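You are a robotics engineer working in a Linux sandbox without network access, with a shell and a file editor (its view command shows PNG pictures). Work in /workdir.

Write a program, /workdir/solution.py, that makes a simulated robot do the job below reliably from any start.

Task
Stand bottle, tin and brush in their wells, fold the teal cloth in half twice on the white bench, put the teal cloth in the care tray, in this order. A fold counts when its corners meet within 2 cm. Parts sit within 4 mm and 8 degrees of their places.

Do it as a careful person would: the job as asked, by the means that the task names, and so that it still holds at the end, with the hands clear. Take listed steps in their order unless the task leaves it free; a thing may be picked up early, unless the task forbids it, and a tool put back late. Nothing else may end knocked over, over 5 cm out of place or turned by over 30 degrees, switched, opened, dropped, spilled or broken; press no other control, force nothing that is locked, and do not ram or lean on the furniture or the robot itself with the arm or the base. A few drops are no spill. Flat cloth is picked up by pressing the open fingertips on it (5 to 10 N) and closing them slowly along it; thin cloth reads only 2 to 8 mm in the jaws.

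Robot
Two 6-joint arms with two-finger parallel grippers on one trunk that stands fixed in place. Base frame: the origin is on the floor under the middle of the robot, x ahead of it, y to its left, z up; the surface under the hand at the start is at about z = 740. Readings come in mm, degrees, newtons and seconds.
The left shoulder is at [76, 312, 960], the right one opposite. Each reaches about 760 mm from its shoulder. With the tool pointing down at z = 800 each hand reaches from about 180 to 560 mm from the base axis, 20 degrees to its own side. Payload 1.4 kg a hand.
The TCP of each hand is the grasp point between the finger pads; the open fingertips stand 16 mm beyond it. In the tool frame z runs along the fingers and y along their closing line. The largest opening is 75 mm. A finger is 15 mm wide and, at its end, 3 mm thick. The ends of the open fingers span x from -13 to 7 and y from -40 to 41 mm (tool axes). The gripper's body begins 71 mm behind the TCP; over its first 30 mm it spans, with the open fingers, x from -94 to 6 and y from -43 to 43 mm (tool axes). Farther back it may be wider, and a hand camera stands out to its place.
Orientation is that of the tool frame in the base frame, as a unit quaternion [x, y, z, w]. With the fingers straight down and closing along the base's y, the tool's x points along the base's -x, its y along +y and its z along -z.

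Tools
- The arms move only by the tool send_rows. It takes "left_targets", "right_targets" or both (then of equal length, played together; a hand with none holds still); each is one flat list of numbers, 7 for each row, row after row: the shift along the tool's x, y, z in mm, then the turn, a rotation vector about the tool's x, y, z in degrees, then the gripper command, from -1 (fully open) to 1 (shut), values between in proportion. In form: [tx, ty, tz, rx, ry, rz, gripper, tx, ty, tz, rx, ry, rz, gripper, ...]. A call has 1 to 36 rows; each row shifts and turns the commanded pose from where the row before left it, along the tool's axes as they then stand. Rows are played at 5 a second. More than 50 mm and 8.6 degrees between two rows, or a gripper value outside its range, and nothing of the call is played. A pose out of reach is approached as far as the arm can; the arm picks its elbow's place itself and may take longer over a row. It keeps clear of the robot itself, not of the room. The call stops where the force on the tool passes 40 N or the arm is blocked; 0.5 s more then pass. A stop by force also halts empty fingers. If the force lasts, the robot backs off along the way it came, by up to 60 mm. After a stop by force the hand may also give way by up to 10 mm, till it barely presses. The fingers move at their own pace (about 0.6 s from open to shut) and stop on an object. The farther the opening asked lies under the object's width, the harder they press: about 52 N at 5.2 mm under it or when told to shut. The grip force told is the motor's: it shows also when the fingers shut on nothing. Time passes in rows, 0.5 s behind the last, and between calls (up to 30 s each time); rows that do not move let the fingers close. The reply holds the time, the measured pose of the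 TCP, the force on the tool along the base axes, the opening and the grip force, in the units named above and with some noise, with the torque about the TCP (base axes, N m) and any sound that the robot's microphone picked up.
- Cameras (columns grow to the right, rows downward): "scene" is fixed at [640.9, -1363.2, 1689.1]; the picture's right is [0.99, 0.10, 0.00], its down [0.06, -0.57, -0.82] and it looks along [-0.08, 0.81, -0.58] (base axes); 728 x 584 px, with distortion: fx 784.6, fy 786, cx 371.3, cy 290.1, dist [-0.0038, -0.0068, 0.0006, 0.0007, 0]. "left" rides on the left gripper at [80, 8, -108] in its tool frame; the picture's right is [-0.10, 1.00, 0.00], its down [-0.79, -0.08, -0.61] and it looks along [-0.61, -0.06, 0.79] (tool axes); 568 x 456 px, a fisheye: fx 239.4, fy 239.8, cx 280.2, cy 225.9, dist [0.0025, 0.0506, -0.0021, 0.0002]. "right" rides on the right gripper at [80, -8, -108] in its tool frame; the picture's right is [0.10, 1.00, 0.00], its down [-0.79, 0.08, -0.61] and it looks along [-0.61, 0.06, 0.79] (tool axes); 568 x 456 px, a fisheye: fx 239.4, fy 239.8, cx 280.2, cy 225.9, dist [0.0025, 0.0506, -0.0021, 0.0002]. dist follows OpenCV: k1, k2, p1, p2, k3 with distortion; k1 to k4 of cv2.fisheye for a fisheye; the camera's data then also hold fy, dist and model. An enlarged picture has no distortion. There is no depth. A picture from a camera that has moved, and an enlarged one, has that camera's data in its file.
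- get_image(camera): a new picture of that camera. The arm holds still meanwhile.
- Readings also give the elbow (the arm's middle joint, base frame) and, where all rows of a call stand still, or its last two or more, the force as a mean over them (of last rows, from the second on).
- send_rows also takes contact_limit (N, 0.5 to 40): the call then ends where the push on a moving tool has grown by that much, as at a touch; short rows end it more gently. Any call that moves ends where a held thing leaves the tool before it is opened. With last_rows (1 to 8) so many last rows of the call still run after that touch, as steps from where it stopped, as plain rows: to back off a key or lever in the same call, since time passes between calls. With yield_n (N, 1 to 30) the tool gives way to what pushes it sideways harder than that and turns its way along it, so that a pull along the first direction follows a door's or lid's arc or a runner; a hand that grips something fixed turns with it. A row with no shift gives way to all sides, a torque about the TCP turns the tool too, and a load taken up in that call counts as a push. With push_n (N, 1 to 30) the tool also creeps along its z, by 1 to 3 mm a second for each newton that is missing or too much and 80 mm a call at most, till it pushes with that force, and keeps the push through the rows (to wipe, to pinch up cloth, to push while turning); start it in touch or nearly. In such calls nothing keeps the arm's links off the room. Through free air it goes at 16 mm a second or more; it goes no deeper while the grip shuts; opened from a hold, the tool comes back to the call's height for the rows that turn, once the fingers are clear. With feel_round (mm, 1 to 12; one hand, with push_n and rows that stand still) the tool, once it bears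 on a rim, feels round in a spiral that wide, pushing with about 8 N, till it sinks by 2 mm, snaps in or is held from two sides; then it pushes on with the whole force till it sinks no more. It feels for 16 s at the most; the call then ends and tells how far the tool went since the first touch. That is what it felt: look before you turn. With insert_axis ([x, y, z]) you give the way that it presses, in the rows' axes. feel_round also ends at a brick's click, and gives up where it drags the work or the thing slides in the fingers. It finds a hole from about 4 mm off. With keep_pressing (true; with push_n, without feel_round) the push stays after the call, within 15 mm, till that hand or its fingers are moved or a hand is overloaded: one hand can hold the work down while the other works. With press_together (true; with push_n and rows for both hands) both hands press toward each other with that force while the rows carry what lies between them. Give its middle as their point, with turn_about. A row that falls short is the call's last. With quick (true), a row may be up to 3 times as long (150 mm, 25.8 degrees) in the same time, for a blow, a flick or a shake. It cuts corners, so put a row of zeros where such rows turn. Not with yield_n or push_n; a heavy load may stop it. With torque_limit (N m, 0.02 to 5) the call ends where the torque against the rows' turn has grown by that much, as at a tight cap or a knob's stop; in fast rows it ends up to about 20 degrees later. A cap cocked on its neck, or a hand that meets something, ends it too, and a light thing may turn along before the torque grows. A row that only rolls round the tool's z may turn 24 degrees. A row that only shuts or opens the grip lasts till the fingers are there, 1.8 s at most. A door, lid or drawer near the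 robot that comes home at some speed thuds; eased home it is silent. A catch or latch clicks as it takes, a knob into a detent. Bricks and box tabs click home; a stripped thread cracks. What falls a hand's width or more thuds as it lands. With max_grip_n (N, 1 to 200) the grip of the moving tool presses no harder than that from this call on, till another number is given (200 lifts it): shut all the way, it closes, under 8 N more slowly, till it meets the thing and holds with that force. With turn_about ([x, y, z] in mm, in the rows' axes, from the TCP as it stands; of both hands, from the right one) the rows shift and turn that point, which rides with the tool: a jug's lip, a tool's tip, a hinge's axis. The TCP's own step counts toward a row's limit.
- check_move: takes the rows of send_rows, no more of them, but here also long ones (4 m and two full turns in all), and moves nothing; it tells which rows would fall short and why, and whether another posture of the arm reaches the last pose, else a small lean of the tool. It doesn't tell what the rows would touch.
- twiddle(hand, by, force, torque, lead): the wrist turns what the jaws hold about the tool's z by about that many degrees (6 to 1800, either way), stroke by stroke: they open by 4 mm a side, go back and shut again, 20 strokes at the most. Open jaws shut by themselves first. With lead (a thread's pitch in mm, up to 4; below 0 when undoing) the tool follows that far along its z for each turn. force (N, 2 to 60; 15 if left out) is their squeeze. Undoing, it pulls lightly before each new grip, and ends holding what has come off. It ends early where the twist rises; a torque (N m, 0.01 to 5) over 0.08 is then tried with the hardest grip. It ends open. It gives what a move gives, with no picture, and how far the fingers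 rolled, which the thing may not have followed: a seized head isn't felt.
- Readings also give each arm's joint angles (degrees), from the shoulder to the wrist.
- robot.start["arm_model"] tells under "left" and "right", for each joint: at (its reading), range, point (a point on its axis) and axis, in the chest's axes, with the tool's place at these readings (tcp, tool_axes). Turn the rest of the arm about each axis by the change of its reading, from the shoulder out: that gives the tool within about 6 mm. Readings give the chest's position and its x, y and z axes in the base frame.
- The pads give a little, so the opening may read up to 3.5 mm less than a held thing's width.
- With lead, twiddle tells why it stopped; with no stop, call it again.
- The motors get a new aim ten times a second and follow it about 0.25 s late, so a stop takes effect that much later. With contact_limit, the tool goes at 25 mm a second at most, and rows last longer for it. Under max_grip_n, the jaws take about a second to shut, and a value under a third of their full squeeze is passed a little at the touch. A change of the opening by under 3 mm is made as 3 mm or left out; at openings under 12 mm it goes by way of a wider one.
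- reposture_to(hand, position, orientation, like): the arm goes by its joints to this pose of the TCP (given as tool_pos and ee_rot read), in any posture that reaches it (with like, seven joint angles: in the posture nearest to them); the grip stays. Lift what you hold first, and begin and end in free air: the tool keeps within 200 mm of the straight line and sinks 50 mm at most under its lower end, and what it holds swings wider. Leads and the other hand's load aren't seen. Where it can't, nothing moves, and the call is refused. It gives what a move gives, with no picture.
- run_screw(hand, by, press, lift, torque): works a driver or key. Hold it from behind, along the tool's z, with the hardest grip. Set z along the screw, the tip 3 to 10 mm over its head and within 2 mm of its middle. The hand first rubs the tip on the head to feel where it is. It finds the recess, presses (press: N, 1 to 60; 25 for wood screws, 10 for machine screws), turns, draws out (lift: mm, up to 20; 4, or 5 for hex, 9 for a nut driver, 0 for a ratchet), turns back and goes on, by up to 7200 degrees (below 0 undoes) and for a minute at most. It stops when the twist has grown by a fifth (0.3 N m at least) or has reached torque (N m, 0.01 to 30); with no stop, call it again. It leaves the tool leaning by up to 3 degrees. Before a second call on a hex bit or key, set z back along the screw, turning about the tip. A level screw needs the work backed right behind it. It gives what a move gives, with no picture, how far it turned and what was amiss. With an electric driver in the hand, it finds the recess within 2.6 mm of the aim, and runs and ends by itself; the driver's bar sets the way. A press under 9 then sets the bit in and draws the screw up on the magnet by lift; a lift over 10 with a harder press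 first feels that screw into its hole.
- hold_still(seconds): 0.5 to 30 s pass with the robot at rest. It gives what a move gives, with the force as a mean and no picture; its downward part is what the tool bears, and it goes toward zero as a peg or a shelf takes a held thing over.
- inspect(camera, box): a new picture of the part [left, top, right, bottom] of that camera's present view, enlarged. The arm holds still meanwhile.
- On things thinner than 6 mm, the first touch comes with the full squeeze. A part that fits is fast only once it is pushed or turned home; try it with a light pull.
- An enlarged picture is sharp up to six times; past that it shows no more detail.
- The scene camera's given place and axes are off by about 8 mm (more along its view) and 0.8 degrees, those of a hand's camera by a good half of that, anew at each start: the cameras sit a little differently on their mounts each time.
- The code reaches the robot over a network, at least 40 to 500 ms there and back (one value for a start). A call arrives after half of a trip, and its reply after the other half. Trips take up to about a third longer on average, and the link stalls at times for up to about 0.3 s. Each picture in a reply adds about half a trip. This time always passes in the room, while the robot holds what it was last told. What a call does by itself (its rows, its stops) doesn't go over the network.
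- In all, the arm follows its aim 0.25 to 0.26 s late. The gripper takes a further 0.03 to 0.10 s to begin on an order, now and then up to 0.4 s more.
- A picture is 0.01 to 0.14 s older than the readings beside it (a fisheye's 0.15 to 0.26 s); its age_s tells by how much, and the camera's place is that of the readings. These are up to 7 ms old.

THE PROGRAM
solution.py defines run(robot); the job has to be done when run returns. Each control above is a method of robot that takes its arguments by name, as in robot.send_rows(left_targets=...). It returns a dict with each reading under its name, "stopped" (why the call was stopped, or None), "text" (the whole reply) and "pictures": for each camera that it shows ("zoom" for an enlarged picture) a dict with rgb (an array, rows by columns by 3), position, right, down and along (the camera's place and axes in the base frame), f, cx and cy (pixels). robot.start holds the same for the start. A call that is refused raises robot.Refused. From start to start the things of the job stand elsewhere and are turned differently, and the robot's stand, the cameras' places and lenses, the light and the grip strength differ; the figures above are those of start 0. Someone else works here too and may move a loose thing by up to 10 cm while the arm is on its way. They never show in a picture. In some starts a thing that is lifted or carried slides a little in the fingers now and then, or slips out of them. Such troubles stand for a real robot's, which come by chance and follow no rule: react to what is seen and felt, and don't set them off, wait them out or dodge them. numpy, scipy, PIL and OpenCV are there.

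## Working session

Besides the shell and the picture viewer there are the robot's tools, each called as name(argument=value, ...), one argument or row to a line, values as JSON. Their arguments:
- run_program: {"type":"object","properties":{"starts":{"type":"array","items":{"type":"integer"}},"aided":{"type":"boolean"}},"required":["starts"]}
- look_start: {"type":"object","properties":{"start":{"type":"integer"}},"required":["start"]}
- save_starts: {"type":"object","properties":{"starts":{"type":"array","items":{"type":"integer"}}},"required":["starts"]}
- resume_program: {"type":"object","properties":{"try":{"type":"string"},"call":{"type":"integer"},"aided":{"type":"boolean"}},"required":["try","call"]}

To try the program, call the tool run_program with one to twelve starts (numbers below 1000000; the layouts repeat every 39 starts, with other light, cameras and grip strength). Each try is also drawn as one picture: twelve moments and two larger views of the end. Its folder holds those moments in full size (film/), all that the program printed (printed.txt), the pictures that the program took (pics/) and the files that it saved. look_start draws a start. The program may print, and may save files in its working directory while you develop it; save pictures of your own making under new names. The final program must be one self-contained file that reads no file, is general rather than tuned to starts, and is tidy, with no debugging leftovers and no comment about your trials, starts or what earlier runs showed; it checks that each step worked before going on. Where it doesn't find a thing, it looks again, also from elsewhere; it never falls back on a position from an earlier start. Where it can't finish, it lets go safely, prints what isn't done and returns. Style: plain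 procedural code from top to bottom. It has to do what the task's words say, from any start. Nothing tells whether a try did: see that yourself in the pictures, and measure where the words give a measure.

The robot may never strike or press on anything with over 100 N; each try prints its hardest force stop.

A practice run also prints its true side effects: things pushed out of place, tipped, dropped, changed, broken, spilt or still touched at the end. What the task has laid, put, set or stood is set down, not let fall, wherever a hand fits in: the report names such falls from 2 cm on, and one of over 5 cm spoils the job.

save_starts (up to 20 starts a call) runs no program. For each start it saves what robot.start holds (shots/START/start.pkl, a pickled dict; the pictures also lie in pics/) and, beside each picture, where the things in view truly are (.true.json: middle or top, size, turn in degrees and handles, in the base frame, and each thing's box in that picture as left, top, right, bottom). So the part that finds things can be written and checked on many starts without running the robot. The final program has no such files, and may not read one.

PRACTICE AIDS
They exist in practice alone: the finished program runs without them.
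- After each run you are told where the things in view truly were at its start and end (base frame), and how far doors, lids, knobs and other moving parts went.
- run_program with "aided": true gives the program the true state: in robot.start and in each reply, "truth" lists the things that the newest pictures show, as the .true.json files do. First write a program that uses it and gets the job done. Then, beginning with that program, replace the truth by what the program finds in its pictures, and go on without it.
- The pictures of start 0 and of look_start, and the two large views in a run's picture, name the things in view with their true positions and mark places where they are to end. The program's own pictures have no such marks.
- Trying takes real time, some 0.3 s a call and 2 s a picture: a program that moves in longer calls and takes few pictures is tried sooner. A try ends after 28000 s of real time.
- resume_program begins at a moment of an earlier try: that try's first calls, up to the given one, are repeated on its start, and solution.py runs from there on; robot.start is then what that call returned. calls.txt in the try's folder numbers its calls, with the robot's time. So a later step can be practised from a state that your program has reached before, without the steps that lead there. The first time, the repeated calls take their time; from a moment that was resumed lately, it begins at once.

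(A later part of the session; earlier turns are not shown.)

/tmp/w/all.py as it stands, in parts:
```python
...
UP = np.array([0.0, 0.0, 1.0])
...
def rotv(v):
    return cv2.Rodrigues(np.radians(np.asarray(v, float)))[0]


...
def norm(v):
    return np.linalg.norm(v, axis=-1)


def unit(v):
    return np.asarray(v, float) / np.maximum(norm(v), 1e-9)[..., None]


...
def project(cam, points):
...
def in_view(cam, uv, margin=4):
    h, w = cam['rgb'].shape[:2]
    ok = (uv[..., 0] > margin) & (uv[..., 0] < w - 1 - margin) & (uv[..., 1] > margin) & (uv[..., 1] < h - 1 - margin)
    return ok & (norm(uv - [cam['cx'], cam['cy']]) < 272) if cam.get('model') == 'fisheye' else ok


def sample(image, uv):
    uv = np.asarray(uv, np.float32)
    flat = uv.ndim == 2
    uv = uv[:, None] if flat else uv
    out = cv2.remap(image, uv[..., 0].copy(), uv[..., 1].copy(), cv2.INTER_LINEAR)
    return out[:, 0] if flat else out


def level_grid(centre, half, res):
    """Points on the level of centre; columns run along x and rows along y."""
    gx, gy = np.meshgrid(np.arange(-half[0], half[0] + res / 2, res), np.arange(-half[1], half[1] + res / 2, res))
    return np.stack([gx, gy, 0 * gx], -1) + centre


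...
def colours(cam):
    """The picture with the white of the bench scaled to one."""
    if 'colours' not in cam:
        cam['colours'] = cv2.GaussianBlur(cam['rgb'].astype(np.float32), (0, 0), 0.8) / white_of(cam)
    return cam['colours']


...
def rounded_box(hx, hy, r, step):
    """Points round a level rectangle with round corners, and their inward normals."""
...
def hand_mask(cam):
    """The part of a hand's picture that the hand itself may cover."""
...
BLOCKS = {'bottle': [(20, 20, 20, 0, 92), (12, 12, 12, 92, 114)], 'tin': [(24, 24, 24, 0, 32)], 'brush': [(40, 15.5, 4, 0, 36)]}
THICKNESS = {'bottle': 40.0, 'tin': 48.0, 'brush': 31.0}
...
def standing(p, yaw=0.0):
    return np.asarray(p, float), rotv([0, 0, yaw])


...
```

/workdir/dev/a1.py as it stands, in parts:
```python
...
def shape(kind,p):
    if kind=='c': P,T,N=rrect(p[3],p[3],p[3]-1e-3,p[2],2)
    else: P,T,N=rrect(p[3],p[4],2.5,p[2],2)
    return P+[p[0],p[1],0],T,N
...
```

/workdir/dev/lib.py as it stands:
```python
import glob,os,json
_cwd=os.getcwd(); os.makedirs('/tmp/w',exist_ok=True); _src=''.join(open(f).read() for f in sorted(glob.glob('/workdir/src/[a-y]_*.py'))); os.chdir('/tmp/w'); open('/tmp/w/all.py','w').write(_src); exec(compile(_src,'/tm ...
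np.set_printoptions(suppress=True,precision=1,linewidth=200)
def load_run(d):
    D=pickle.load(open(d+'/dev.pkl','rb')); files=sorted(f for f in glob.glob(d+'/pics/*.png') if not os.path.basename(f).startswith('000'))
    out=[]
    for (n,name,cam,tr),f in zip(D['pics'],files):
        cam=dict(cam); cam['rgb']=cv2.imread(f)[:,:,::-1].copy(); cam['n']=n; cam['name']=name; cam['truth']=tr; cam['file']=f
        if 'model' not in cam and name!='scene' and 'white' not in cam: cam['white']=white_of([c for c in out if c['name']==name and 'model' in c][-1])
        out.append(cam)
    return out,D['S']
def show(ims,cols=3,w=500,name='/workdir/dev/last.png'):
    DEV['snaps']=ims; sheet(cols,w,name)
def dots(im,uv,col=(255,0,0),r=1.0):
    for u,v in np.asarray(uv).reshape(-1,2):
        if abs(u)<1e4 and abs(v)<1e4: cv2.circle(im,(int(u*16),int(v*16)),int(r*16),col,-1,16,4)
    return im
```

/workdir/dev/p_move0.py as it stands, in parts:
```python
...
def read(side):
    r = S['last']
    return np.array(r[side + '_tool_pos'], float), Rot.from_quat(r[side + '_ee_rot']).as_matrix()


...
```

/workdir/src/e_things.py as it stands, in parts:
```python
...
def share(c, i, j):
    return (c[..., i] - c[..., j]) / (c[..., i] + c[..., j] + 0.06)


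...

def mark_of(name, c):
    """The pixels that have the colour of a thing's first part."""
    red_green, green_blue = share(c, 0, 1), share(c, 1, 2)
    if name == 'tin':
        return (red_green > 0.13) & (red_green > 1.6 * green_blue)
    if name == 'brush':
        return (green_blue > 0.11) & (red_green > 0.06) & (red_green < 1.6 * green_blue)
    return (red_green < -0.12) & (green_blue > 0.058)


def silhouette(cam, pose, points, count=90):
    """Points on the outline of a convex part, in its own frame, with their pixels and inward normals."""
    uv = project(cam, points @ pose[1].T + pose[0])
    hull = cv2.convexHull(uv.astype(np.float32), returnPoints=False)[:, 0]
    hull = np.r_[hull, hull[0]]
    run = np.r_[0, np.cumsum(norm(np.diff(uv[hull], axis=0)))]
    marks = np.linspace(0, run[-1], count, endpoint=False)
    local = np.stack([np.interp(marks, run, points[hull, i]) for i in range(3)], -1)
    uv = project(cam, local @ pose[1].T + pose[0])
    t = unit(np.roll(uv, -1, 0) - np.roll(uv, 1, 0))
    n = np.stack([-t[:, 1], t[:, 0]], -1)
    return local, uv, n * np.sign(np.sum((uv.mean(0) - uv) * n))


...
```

View /workdir/dev/last.png

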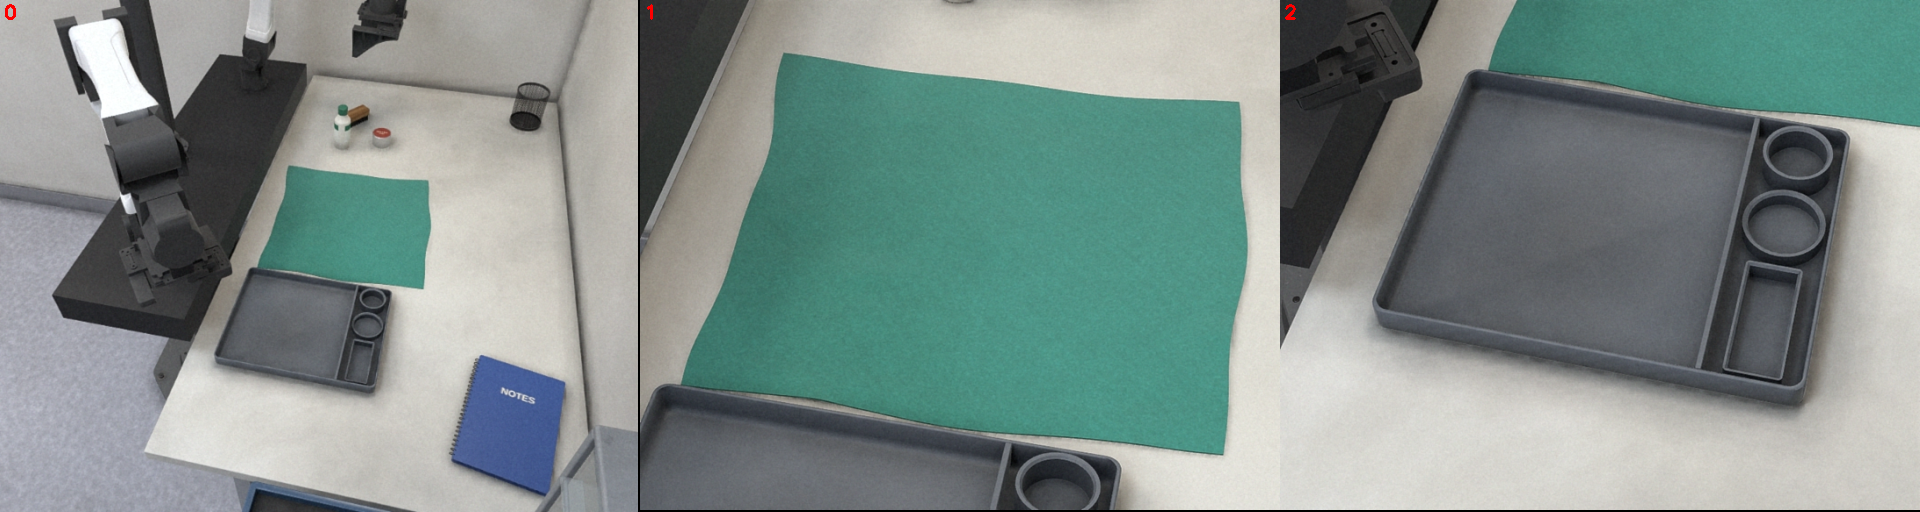

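```bash
cd /workdir && awk '/PLAN/{c++} c>=1 && c<=2' runs/017_start36/log.txt | grep -v "picture\|TEXT" | cut -c1-150 | head -64; echo; grep -n -B6 -A3 "force\|40 N" runs/017_start26/log.txt | grep -v picture | cut -c1-220 | head -30
```

```text
PLAN left bottle 20.367079517263313 [741.  143.4 814.2] [416.6 -16.8 741.5]
  #39 t63.5 l n1 p[253.  296.5 999.8] d[ 1.7 -2.4 -0.1] dR[ 0.1 -0.1  0.1] F[ 1.  -0.9  0.3] w75.0 g0.0  
  #40 t68.1 l n18 p[675.5 160.2 847.9] d[-2.   2.1  3.3] dR[-0.1  0.2  0.1] F[-6.5  0.6  2.2] w75.0 g0.0  
  #41 t69.2 l n1 p[675.4 160.1 848.2] d[-1.5  1.4  2.6] dR[-0.1  0.1  0.1] F[-0.7 -0.2 -0.3] w75.0 g0.1  
   TRUE bottle [749.  141.6 797. ] 147.0 tilt 0 [740.0, 854.0]
  #44 t72.9 l n7 p[740.3 144.6 817.8] d[-0.7  1.2  3.6] dR[-0.2 -0.3  0.1] F[-6.6  1.6  0.6] w75.0 g0.1  
  #45 t74.1 l n1 p[741.3 144.2 813.6] d[-0.4  1.8  2.6] dR[-0.3 -0.4  0.2] F[-14.    3.    2.4] w75.0 g0.0  
  #46 t75.2 l n1 p[741.8 143.2 814.7] d[0.4 1.5 3.1] dR[-0.1 -0.4  0.4] F[-15.2   3.8   1.9] w75.0 g0.0  
  #47 t76.4 l n1 p[742.3 143.4 816.4] d[1.6 1.5 5.3] dR[-0.3 -0.5  0.3] F[ 8.6 -3.2 -1. ] w75.0 g0.1  
  #48 t77.8 l n1 p[738.9 143.  809.6] d[-0.8  1.1  0.4] dR[-0.   0.1  0. ] F[12.7 -2.2 -3.2] w75.0 g0.0  
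   TRUE bottle [749.  141.6 797. ] 147.0 tilt 0 [740.0, 854.0]
  #51 t81.0 l n1 p[738.7 142.6 808.8] d[-1.   0.7 -0.4] dR[-0.  -0.1  0.2] F[ 0.7  0.7 -0.1] w38.5 g54.4  
  #52 t82.6 l n3 p[735.5 144.9 810. ] d[ -5.9   1.5 -18. ] dR[ 0.3  1.7 -0. ] F[-0.6  0.2 -1.7] w38.5 g55.2  
  #53 t83.8 l n1 p[735.5 144.9 809.9] d[ -5.9   1.5 -18.1] dR[ 0.3  1.7 -0. ] F[ 0.9 -0.1 -2.4] w38.5 g55.1  
   TRUE bottle [745.  141.6 797. ] 147.0 tilt 1 [740.0, 855.0]
  #56 t89.9 l n18 p[401.4  -7.5 812.8] d[ -6.8   4.  -12.3] dR[ 1.5  1.8 -0.1] F[ 1.6  0.  -1.3] w38.5 g55.4  
  #57 t91.2 l n2 p[404.   -9.5 821.1] d[-10.2   5.5 -15.2] dR[ 1.8  2.1 -0.1] F[ 0.2 -0.3 -3.2] w38.5 g55.1  
  #58 t92.4 l n1 p[408.7 -11.1 826.2] d[ -8.9   5.6 -13.8] dR[1.7 2.2 0.1] F[-1.8  2.4 -2.8] w38.5 g54.6  
  #59 t93.6 l n1 p[408.  -11.7 826.1] d[ -8.8   5.3 -13.1] dR[1.7 2.4 0.2] F[ 0.2  0.2 -0.1] w38.5 g55.4  
  #60 t94.7 l n1 p[409.7 -13.2 829.7] d[-6.7  3.5 -8.9] dR[1.1 1.5 0.2] F[ 0.2  0.1 -0.2] w38.5 g54.9  
   TRUE bottle [417.5 -18.4 822. ] 120.0 tilt 1 [764.0, 880.0]
  #63 t98.2 l n6 p[405.   -9.1 809.3] d[-2.9  2.3 -3.9] dR[ 0.7  0.7 -0. ] F[0.7 0.5 1.2] w38.5 g55.0  
  #64 t99.4 l n1 p[405.  -10.5 809.3] d[-5.6  3.1 -7.4] dR[ 1.   0.9 -0. ] F[1.1 0.4 1.5] w38.5 g55.1  
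  #65 t100.7 l n1 p[407.9 -11.1 811.4] d[-5.2  3.3 -8.9] dR[1.  1.1 0. ] F[-0.9 -0.5  2.2] w38.5 g55.0  
  #66 t101.9 l n1 p[407.4 -11.2 811.3] d[ -5.7   3.5 -10.7] dR[1.3 1.5 0.1] F[ 0.2 -0.5 -2.1] w38.5 g54.8  
  #67 t103.1 l n1 p[407.8 -10.9 812. ] d[ -5.8   4.  -11.7] dR[1.4 1.8 0.2] F[-0.4  0.9 -1.6] w38.5 g54.8  
  #68 t104.7 l n3 p[408.1 -11.4 810.7] d[-5.4  3.4 -7.1] dR[1.2 1.5 0.1] F[-0.3 -0.2  1. ] w38.5 g54.7  
   TRUE bottle [415.5 -16.4 803. ] 120.0 tilt 1 [746.0, 860.0]
  #71 t107.6 l n2 p[410.  -13.2 814.1] d[-3.3  1.6 -3.8] dR[0.5 0.6 0.2] F[-0.2 -0.4  0.7] w53.5 g0.3  
  #72 t110.0 l n7 p[361.   25.8 845.6] d[ 1.7 -2.7  1.6] dR[-0.4 -0.6 -0.2] F[ 3.5 -1.7 -3.6] w53.5 g0.1  
   TRUE bottle [414.6  -3.4 799. ] 146.0 tilt 7 [739.0, 859.0]
  #74 t114.9 l n16 p[249.9 298.6 996.5] d[-0.2 -1.3 -3.4] dR[-0.   0.  -0.2] F[ 0.1 -0.1 -0.6] w53.5 g0.0  
PLAN right bottle 25.094955620490452 [411.7  -5.8 806. ] [ 596.2 -299.1  744. ]
  #75 t117.2 r n1 p[ 251.6 -298.7  999.1] d[ 0.8  0.9 -0.7] dR[ 0.1 -0.1 -0.2] F[-0.2 -0.1 -0.1] w75.0 g0.0  
  #76 t121.0 r n14 p[388.3 -26.3 875.2] d[-0.  -0.9  4. ] dR[ 0.2 -0.  -0. ] F[1.4 0.1 1.5] w75.0 g0.0  
  #77 t122.1 r n1 p[388.3 -26.3 875.4] d[-0.  -0.6  3. ] dR[ 0.1 -0.  -0. ] F[0.5 0.1 1.3] w75.0 g0.0  
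   TRUE bottle [414.6  -3.4 799. ] 146.0 tilt 7 [739.0, 859.0]
  #80 t125.8 r n7 p[408.2  -6.5 806.7] d[-3.5 -0.6  0.7] dR[-0.1  0.2  0. ] F[ 0.3 -0.8  1.4] w75.0 g0.0  
  #81 t127.1 r n1 p[411.4  -5.2 806. ] d[-3.4  0.1  0.6] dR[-0.   0.1  0.1] F[-2.1 -1.6 -0.7] w75.0 g0.0  
   TRUE bottle [414.6  -3.4 799. ] 146.0 tilt 7 [739.0, 859.0]
  #84 t130.0 r n1 p[412.6  -4.9 806.6] d[-2.2  0.4  1.2] dR[ 0.1  0.  -0. ] F[-1.6 -1.4  0.1] w39.2 g55.0  
  #85 t131.6 r n3 p[407.8  -8.2 810.4] d[-3.9 -2.4 -9.8] dR[-0.4  0.8  0.1] F[ 1.4  1.4 -2. ] w39.2 g55.0  
  #86 t132.7 r n1 p[407.8  -8.2 810.3] d[-3.9 -2.4 -9.9] dR[-0.4  0.8  0.1] F[ 0.8  1.4 -1.4] w39.2 g54.7  
   TRUE bottle [410.6  -8.3 802. ] 145.0 tilt 7 [742.0, 861.0]
  #89 t138.8 r n18 p[ 588.3 -299.4  839.4] d[-5.2 -0.3 -4.3] dR[-0.1  0.8 -0.1] F[-11.9   0.6  -1.4] w39.0 g55.0  
  #90 t140.0 r n1 p[ 594.1 -298.6  843. ] d[-4.1  0.3 -4.4] dR[-0.   1.  -0.1] F[-9.3  0.2 -2. ] w39.0 g55.1  
  #91 t141.1 r n1 p[ 591.1 -298.6  837.7] d[ -6.6   0.8 -10.3] dR[-0.1  1.7 -0.1] F[ 3.4 -0.5 -0.9] w39.0 g54.8  
  #92 t142.3 r n1 p[ 592.3 -299.3  840.8] d[ -7.6   0.5 -12.6] dR[-0.   2.1 -0.1] F[-2.6 -0.6 -2.4] w39.0 g55.0  
  #93 t143.5 r n1 p[ 593.7 -298.9  843.8] d[ -7.3   0.8 -12.1] dR[-0.  2.  0.] F[ 1.9  0.3 -1.3] w39.0 g54.8  
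   TRUE bottle [ 595.9 -298.   838. ] 110.0 tilt 6 [779.0, 896.0]
  #97 t147.4 r n5 p[ 588.2 -298.5  830.9] d[-5.3  0.6 -3.8] dR[0.1 0.8 0. ] F[ 6.5  0.3 -0.8] w39.0 g55.3  
  #98 t148.6 r n1 p[ 593.9 -297.8  832.5] d[-4.5  1.9 -5.5] dR[-0.   0.8 -0. ] F[11.6 -0.4 -0.7] w39.0 g54.8  
  #99 t149.8 r n1 p[ 592.7 -299.7  831.2] d[-5.3  1.2 -8.8] dR[0.1 1.3 0. ] F[ 1.6 -0.6 -1.1] w39.0 g55.0  
  #100 t151.0 r n1 p[ 592.2 -299.5  831.2] d[ -6.6   0.9 -11.9] dR[0.1 1.8 0. ] F[-2.1  0.6 -2.8] w39.0 g55.2  
  #101 t152.1 r n1 p[ 592.6 -299.2  833.4] d[ -7.4   0.8 -12.8] dR[0.1 2.1 0. ] F[-0.8  0.3 -2. ] w39.0 g55.1  
   TRUE bottle [ 594.9 -298.   827. ] 110.0 tilt 6 [769.0, 886.0]
  #104 t174.0 r n5 p[ 595.5 -302.6  804.5] d[ -4.5  -2.8 -40.8] dR[ 1.4 -2.5  0.5] F[1.7 0.2 8.4] w38.8 g54.5 {'push_n': 6, 'feel_round': 6, 'insert_a
depth [ 1.9 -3.5 -7.1]
   TRUE bottle [ 598.9 -300.1  801. ] 110.0 tilt 2 [744.0, 859.0]
  #107 t176.9 r n2 p[ 588.7 -304.5  786.2] d[ -6.8  -1.9 -18.7] dR[-0.4  1.8 -0.1] F[-0.6  0.8  2.4] w53.8 g0.1  
  #108 t179.1 r n6 p[ 551.8 -309.   833.7] d[ -3.7  -0.7 -16.8] dR[-0.9  1.6 -0.1] F[ 3.2 -0.7 -1.6] w53.8 g0.0  
   TRUE bottle [ 596.9 -300.   801. ] 110.0 tilt 0 [744.0, 858.0]
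  #110 t183.4 r n13 p[ 251.7 -298.3  992.7] d[ 1.6  1.9 -7.7] dR[-1.   1.5 -0.5] F[-1.3 -1.4 -0.1] w53.8 g0.0  
bottle [ 0.7 -1.   0. ]

125-  #98 t112.0 r n1 p[ 630.8 -199.   830.4] d[-6.1 -0.6 -5.2] dR[-0.1  1.5  0.1] F[-5.5 -1.3 -1.3] w38.7 g57.3  
126-  #99 t112.8 r n1 p[ 633.3 -198.8  830.9] d[-6.  -0.4 -6.9] dR[-0.1  1.5  0.1] F[-4.3 -0.8 -1.6] w38.7 g57.6  
127-  #100 t113.7 r n1 p[ 633.6 -198.9  832.2] d[-6.  -0.2 -7.2] dR[-0.1  1.6  0.2] F[-5.7 -1.9 -1.6] w38.7 g57.3  
130-   TRUE bottle [ 638.4 -198.6  823. ] -111.0 tilt 1 [766.0, 880.0]
131:  #103 t125.6 r n5 p[ 634.6 -195.9  810.2] d[ -4.9   2.8 -29.5] dR[-1.5  1.5 -0.7] F[0.  0.2 0.4] w38.7 g57.1 {'push_n': 6, 'feel_round': 6, 'insert_axis': [0.5725330552231533, 0.00198835979003918, 0.8198792271439661
132:     TEXT ['the right tool went since the first touch: [0.2, 2.0, -17.3]', 'stops so far: 1, the hardest at 40 N']
133-depth [1.  3.1 0.4]
136-   TRUE bottle [ 640.3 -196.6  801. ] -112.0 tilt 1 [744.0, 859.0]
137-  #106 t127.2 r n2 p[ 634.9 -195.1  810. ] d[ 0.3  0.8 -0.2] dR[ 0.1 -0.1  0. ] F[ 1.   0.3 -0.1] w53.6 g0.1  
138:     TEXT ['stops so far: 1, the hardest at 40 N']
139-  #107 t129.1 r n6 p[ 595.4 -202.9  863.1] d[ 1.2 -0.6 -5.9] dR[-0.1  0.2 -0. ] F[5.5 1.1 0.6] w53.6 g0.0  
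140:     TEXT ['stops so far: 1, the hardest at 40 N']
142-   TRUE bottle [ 639.4 -197.6  801. ] -112.0 tilt 0 [744.0, 858.0]
143-  #109 t133.1 r n16 p[ 237.2 -380.3  996.6] d[ 4.9 -0.1 -3.4] dR[-0.   0.1  0.6] F[ 0.4 -0.3  0.4] w53.6 g0.0  
144:     TEXT ['stops so far: 1, the hardest at 40 N']
145-bottle [1.2 0.5 0. ]
146-PLAN left tin 25.768797660126868 [421.  462.5 776.5] [452.  -15.7 741.5]
147-  #110 t134.9 l n1 p[321.9 298.1 998.1] d[ 1.7 -1.4 -1.1] dR[-0.1 -0.1  0. ] F[-0.4  0.7  0. ] w74.5 g0.0  
148:     TEXT ['stops so far: 1, the hardest at 40 N']
149-  #111 t137.7 l n11 p[413.9 457.8 820.8] d[3.8 0.1 1.1] dR[ 0.2 -0.5 -0.1] F[0.7 0.7 2.3] w74.5 g0.1  
150:     TEXT ['stops so far: 1, the hardest at 40 N']
151-  #112 t138.5 l n1 p[413.7 458.1 821.2] d[2.4 0.3 1. ] dR[ 0.1 -0.4 -0.1] F[0.8 0.5 1.6] w74.5 g0.0  
152:     TEXT ['stops so far: 1, the hardest at 40 N']
155-   TRUE tin [423.1 463.4 756. ] -9.0 tilt 0 [740.0, 772.0]
156-  #115 t140.3 l n4 p[420.3 460.9 776.4] d[-0.5 -1.5 -0.1] dR[-0.1 -0.1 -0.2] F[-6.6 -3.2  2.6] w74.5 g0.2  
157:     TEXT ['stops so far: 1, the hardest at 40 N']
158-  #116 t141.1 l n1 p[421.2 462.7 775.5] d[-0.1 -1.1 -1. ] dR[-0.  -0.1 -0.1] F[ 0.2 -0.5  0.1] w74.5 g0.1  
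159:     TEXT ['stops so far: 1, the hardest at 40 N']
160-  #117 t141.9 l n1 p[421.3 462.4 775.6] d[ 0.4 -1.1 -1.8] dR[-0.1 -0.1 -0.3] F[-3.9 -2.4 -0.7] w74.5 g0.2  
161:     TEXT ['stops so far: 1, the hardest at 40 N']
```

```bash
cd /workdir && cat > dev/a12.py <<'E'
exec(open('/workdir/dev/lib.py').read())
ims=[]
for d in ['017_start0','017_start26']:
    cams,S0=load_run('/workdir/runs/'+d)
    for i,c in enumerate(cams):
        if 'tag' in c and c['tag'][0]=='hover' and (c['tag'][1]=='bottle' or c['name']=='left' and d[-1]=='0'):
            for k in (cams[i-1],c):
                ims.append(k['rgb'])
show(ims[:12],4,480)
E
python3 dev/a12.py
```

```text
(no output)
```

View /workdir/dev/last.png

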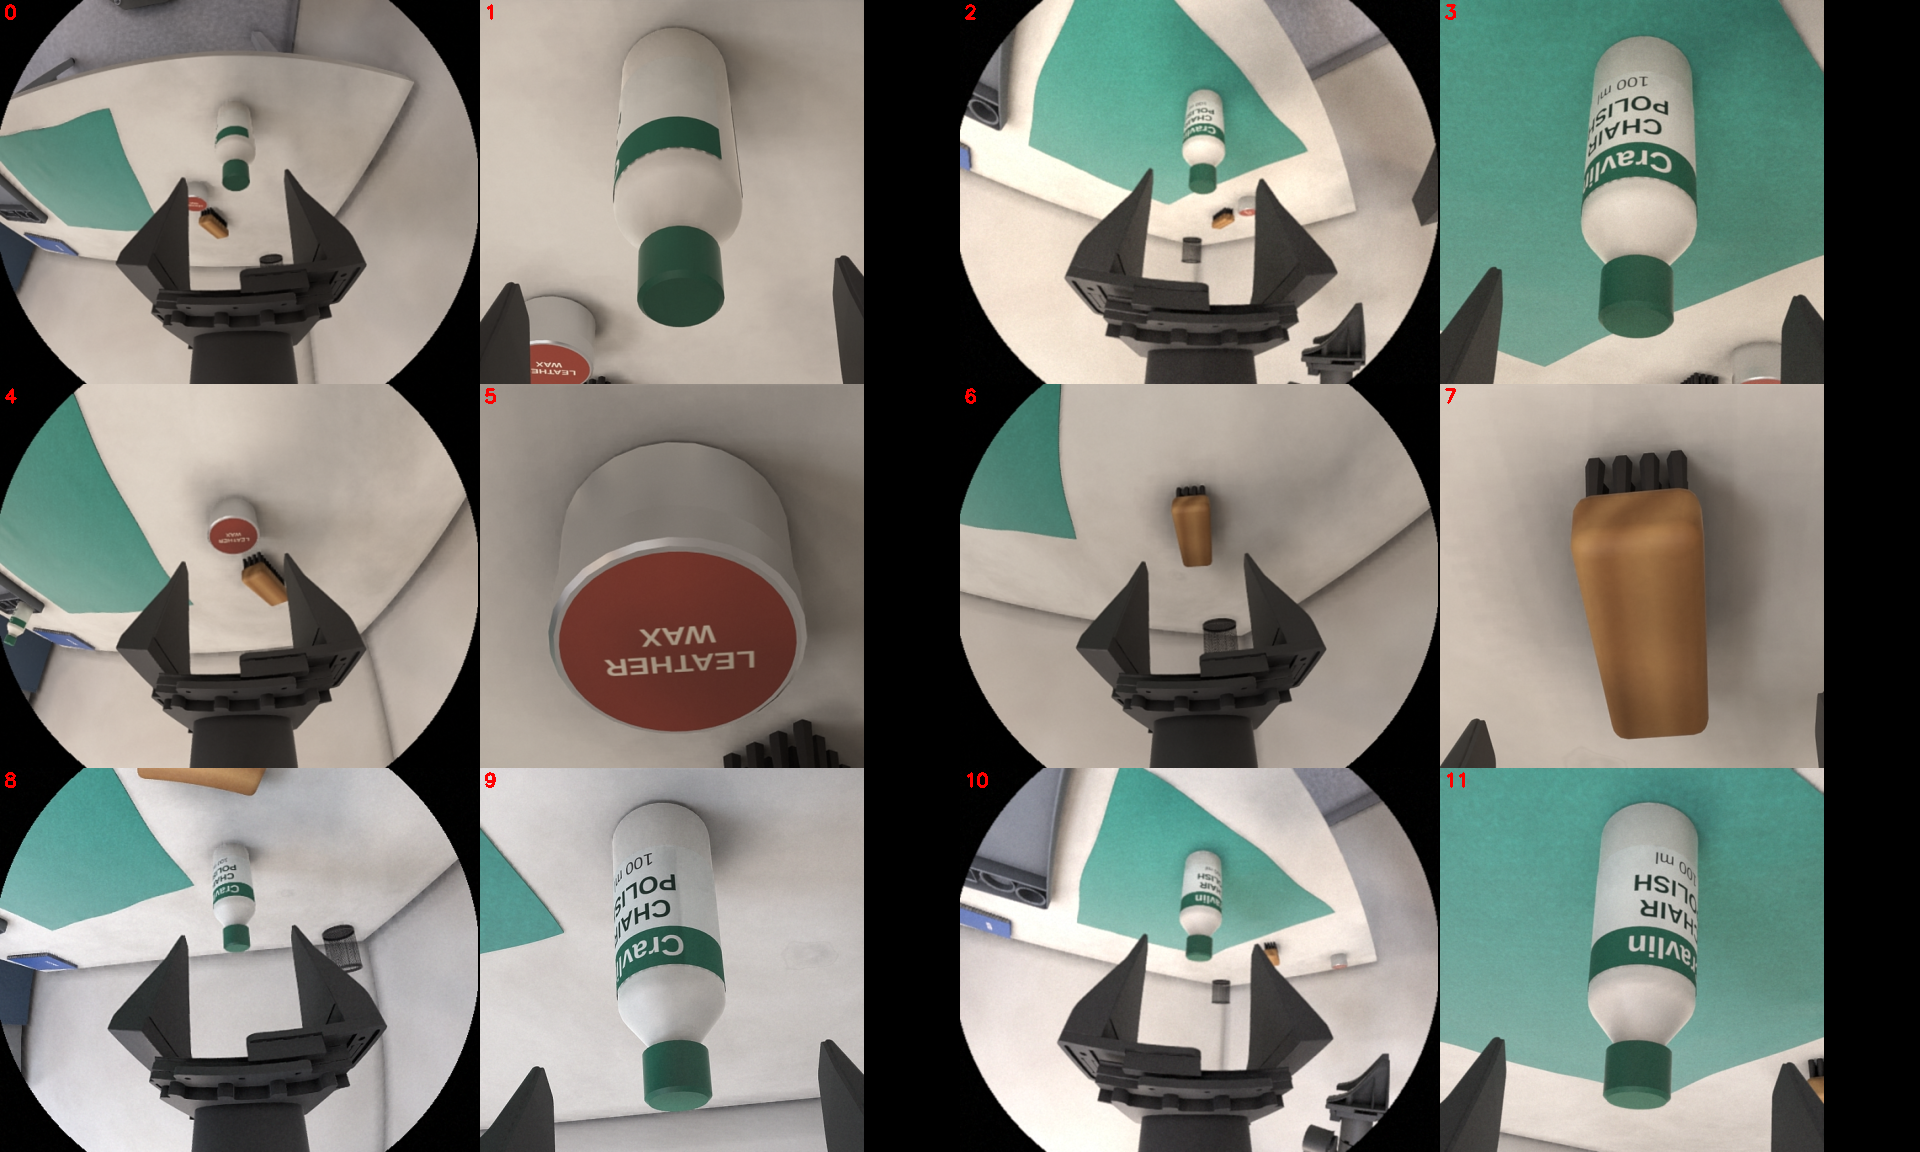

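```bash
cd /workdir && python3 - <<'E'
s=open('src/e_things.py').read()
a=s.index('def mark_of(name, c):'); b=s.index('def silhouette(')
new='''def is_green(c):
    return share(c, 1, 0) > 0.1


def is_pale(c):
    return (np.abs(share(c, 0, 1)) < 0.09) & (np.abs(share(c, 1, 2)) < 0.09) & (c[..., 1] > 0.4)


def is_red(c):
    return (share(c, 0, 1) > 0.1) & (share(c, 0, 1) > 1.6 * share(c, 1, 2))


def is_wood(c):
    return (share(c, 1, 2) > 0.09) & (share(c, 0, 1) > 0.05) & (share(c, 0, 1) < 1.6 * share(c, 1, 2))


def is_dark(c):
    return c.max(-1) < 0.35


def is_plain(c):
    return share(c, 0, 2) < 0.1


def hoops(rings, hx=0.0, hy=0.0):
    """Points and normals on rings (radius, height, slope of the normal) round a level rectangle."""
    points, normals = [], []
    for r, z, slope in rings:
        ring, inward = rounded_box(hx + r, hy + r, r, max(r / 2.5, hx / 4))
        points.append(ring + z * UP)
        normals.append(np.sin(np.radians(slope)) * UP - np.cos(np.radians(slope)) * inward)
    return np.concatenate(points), np.concatenate(normals)


# The patches of colour on and round each thing: points, normals, colour, and the share of them that has it.
PATCHES = {'bottle': [(*hoops([(7, 114, 90), (11.8, 100, 0), (11.8, 109, 0)]), is_green, 1.0),
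                      (*hoops([(19, 79, 25), (16.5, 85, 35)]), is_pale, 1.0),
                      (*hoops([(20.3, 65, 0)]), is_green, 0.4), (*hoops([(20, 6, 0), (20, 20, 0)]), is_pale, 0.9)],
           'tin': [(*hoops([(11, 32, 90), (19, 32, 90)]), is_red, 1.0), (*hoops([(32, 32, 90)]), is_plain, 0.8)],
           'brush': [(*hoops([(2, 36, 90), (9, 36, 90), (15, 22, 0), (15, 30, 0)], 25), is_wood, 1.0),
                     (*hoops([(13, 7, 0)], 25), is_dark, 0.3), (*hoops([(42, 30, 90)], 25), is_plain, 0.8)]}


def rests(name, toppled):
    """The ways in which a thing may rest: its foot from the point under its middle, and its axes."""
    if not toppled:
        return [standing(np.zeros(3), yaw) for yaw in (range(0, 180, 10) if name == 'brush' else [0])]
    turns = [rotv([0, 0, yaw]) @ rotv([90, 0, 0]) for yaw in range(0, 360, 10)]
    return [(THICKNESS[name] / 2 * UP - R[:, 2] * BLOCKS[name][-1][4] / 2, R) for R in turns]


def spot_thing(cam, name, places, toppled=False):
    """The pose at one of these places that best explains the colours of a picture, and how well (0 to 1)."""
    masks = [test(colours(cam)).astype(np.float32) for _, _, test, _ in PATCHES[name]]
    hidden = hand_mask(cam) if 'hand' in cam else np.zeros(cam['rgb'].shape[:2], np.uint8)
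    best = None, 0.0
    for foot, R in rests(name, toppled):
        feet = places + foot
        score = np.ones(len(feet))
        for k, ((points, normals, _, enough), mask) in enumerate(zip(PATCHES[name], masks)):
            if k == 0:
                uv = project(cam, feet + R @ points.mean(0))
                keep = in_view(cam, uv)
                keep[keep] = mask[uv[keep, 1].astype(int), uv[keep, 0].astype(int)] > 0
            feet, score = feet[keep][:30000], score[keep][:30000]
            if not len(feet):
                break
            world = feet[:, None] + points @ R.T
            uv = project(cam, world)
            faced = np.sum(unit(cam['position'] - world) * (normals @ R.T), 2) > 0.25
            shown = faced & in_view(cam, uv) & (sample(hidden, uv) == 0)
            slack = 0.5 * (k > 0)
            part = ((sample(mask, uv) * shown).sum(1) + slack * enough) / (shown.sum(1) + 0.4 * (faced & ~shown).sum(1) + slack + 1e-6)
            score *= np.minimum(part / enough, 1.0) * (1 - 0.2 * slack) + 0.2 * slack * (name != 'bottle') + 0.01 * part
            keep = score > 0.25
        if len(feet) and score.max() > best[1]:
            best = (feet[score > score.max() - 0.02].mean(0) if np.ptp(feet[score > score.max() - 0.02], axis=0).max() < 15
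                    else feet[np.argmax(score)], R), score.max()
    return best


'''
s=s[:a]+new+s[b:]
open('src/e_things.py','w').write(s)
E
cat > dev/t4.py <<'E'
exec(open('/workdir/dev/lib.py').read())
NAMES={'bottle':'polish bottle','tin':'wax tin','brush':'upholstery brush'}
places=level_grid(np.array([560.,50,740]),(480,720),3).reshape(-1,3)
for i in range(0,39):
    s=pickle.load(open(f'shots/{i}/start.pkl','rb')); o=[]
    T={t['name']:t for t in json.load(open(f'shots/{i}/pics/000_scene.true.json'))['things']}
    for cn in ('scene','left'):
      cam=s['pictures'][cn]; cam={k:np.asarray(v,float) if k in('position','right','down','along') else v for k,v in cam.items()}
      if cn=='left': cam.update(hand=(np.array(s['left_tool_pos']),Rot.from_quat(s['left_ee_rot']).as_matrix()),opening=75)
      for n in NAMES:
        t0=time.time(); p,sc=spot_thing(cam,n,places); t=T.get(NAMES[n])
        o.append('%.2f/%s'%(sc,'-' if p is None else '?' if t is None else int(norm(p[0][:2]-t['centre'][:2]))))
    print(i,*o,'%.1f'%(time.time()-t0))
E
python3 dev/t4.py
```

```text
0 0.57/7 1.01/7 1.03/8 0.37/196 0.00/- 0.00/- 0.4
1 0.46/10 1.01/10 0.89/13 0.76/7 1.02/6 1.02/14 0.5
2 0.68/21 1.02/19 1.02/20 0.73/20 0.00/- 0.00/- 0.4
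3 0.74/14 1.02/13 0.78/18 0.39/354 0.65/48 1.03/44 0.5
4 0.67/24 0.98/22 1.03/24 0.76/663 0.99/16 0.00/- 0.3
5 0.75/26 1.02/23 0.75/27 0.53/495 0.96/29 0.61/13 0.4
6 0.66/24 1.02/23 0.93/25 0.61/811 1.00/22 0.99/14 0.5
7 0.72/33 1.02/32 1.03/30 0.53/536 0.00/- 0.54/48 0.5
8 0.69/5 1.00/4 1.03/6 0.74/870 0.81/21 1.02/5 0.4
9 0.65/45 0.97/47 1.01/60 0.72/495 0.00/- 1.02/32 0.5
10 0.68/32 1.02/31 1.02/37 0.63/828 1.02/31 1.01/22 0.5
11 0.70/28 1.02/25 1.03/25 0.47/621 0.00/- 0.88/12 0.5
12 0.70/7 1.02/8 1.02/8 0.72/566 0.93/23 0.00/- 0.4
13 0.67/22 1.01/21 1.03/17 0.62/827 0.00/- 0.00/- 0.3
14 0.67/11 1.02/6 0.82/8 0.67/8 0.00/- 0.00/- 0.4
15 0.64/10 1.02/8 0.47/24 0.55/661 0.00/- 1.02/23 0.5
16 0.66/31 1.01/31 1.02/33 0.63/508 0.00/- 1.01/23 0.5
17 0.68/31 1.02/29 1.02/28 0.63/813 0.00/- 1.02/8 0.5
18 0.66/20 0.44/27 1.02/23 0.40/368 1.01/24 0.80/19 0.5
19 0.65/29 1.02/30 0.68/46 0.58/688 0.86/26 1.01/23 0.5
20 0.69/27 1.02/28 1.02/25 0.38/494 0.89/34 0.00/- 0.4
21 0.67/41 1.00/41 1.00/36 0.55/611 0.00/- 0.56/33 0.5
22 0.71/23 1.00/25 0.34/9 0.53/601 0.98/27 1.00/22 0.5
23 0.56/456 1.02/14 1.02/11 0.38/395 0.00/- 1.00/18 0.4
24 0.71/41 0.65/43 1.01/40 0.63/689 1.02/7 0.90/5 0.5
25 0.69/6 1.02/4 1.03/6 0.75/590 0.78/18 0.99/18 0.5
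26 0.64/29 0.97/33 1.02/31 0.49/519 1.02/23 0.00/- 0.4
27 0.70/10 1.01/8 1.02/14 0.73/571 0.00/- 0.90/12 0.5
28 0.73/34 1.01/37 1.03/34 0.76/30 0.40/15 0.00/- 0.3
29 0.64/5 1.01/6 1.03/9 0.65/598 0.73/17 0.93/20 0.5
30 0.69/20 0.99/17 1.02/19 0.40/645 0.00/- 0.88/15 0.4
31 0.55/45 0.99/46 1.02/44 0.52/550 0.29/28 1.01/30 0.5
32 0.71/6 1.02/6 0.89/7 0.69/767 0.00/- 0.95/34 0.4
33 0.66/22 1.02/22 1.02/22 0.00/- 0.00/- 0.63/18 0.5
34 0.72/64 1.02/61 1.03/45 0.73/914 0.95/18 0.00/- 0.5
35 0.65/10 1.02/10 1.02/9 0.31/285 1.02/9 0.65/5 0.5
36 0.68/22 1.02/30 1.03/31 0.70/597 1.00/10 1.03/14 0.5
37 0.73/22 1.02/22 1.03/22 0.57/504 0.00/- 1.00/25 0.4
38 0.70/1 1.02/1 1.03/1 0.71/25 0.00/- 0.00/- 0.4
```

```bash
cd /workdir && cat > dev/t5.py <<'E'
exec(open('/workdir/dev/lib.py').read())
places=level_grid(np.array([560.,50,740]),(480,720),3).reshape(-1,3)
ims=[]
for i,cn in ((8,'left'),(4,'left'),(25,'left'),(23,'scene')):
    s=pickle.load(open(f'shots/{i}/start.pkl','rb'))
    cam=s['pictures'][cn]; cam={k:np.asarray(v,float) if k in('position','right','down','along') else v for k,v in cam.items()}
    if cn=='left': cam.update(hand=(np.array(s['left_tool_pos']),Rot.from_quat(s['left_ee_rot']).as_matrix()),opening=75)
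    p,sc=spot_thing(cam,'bottle',places); im=cam['rgb'].copy(); print(p[0])
    for (P,N,_,_),col in zip(PATCHES['bottle'],((255,0,0),(0,0,255),(255,255,0),(255,0,255))): dots(im,project(cam,P+p[0]),col,.6)
    ims.append(im)
show(ims,4,480)
E
python3 dev/t5.py
```

```text
[ 599. -421.  740.]
[ 560. -259.  740.]
[ 579.3 -350.   740. ]
[ 482. -154.  740.]
```

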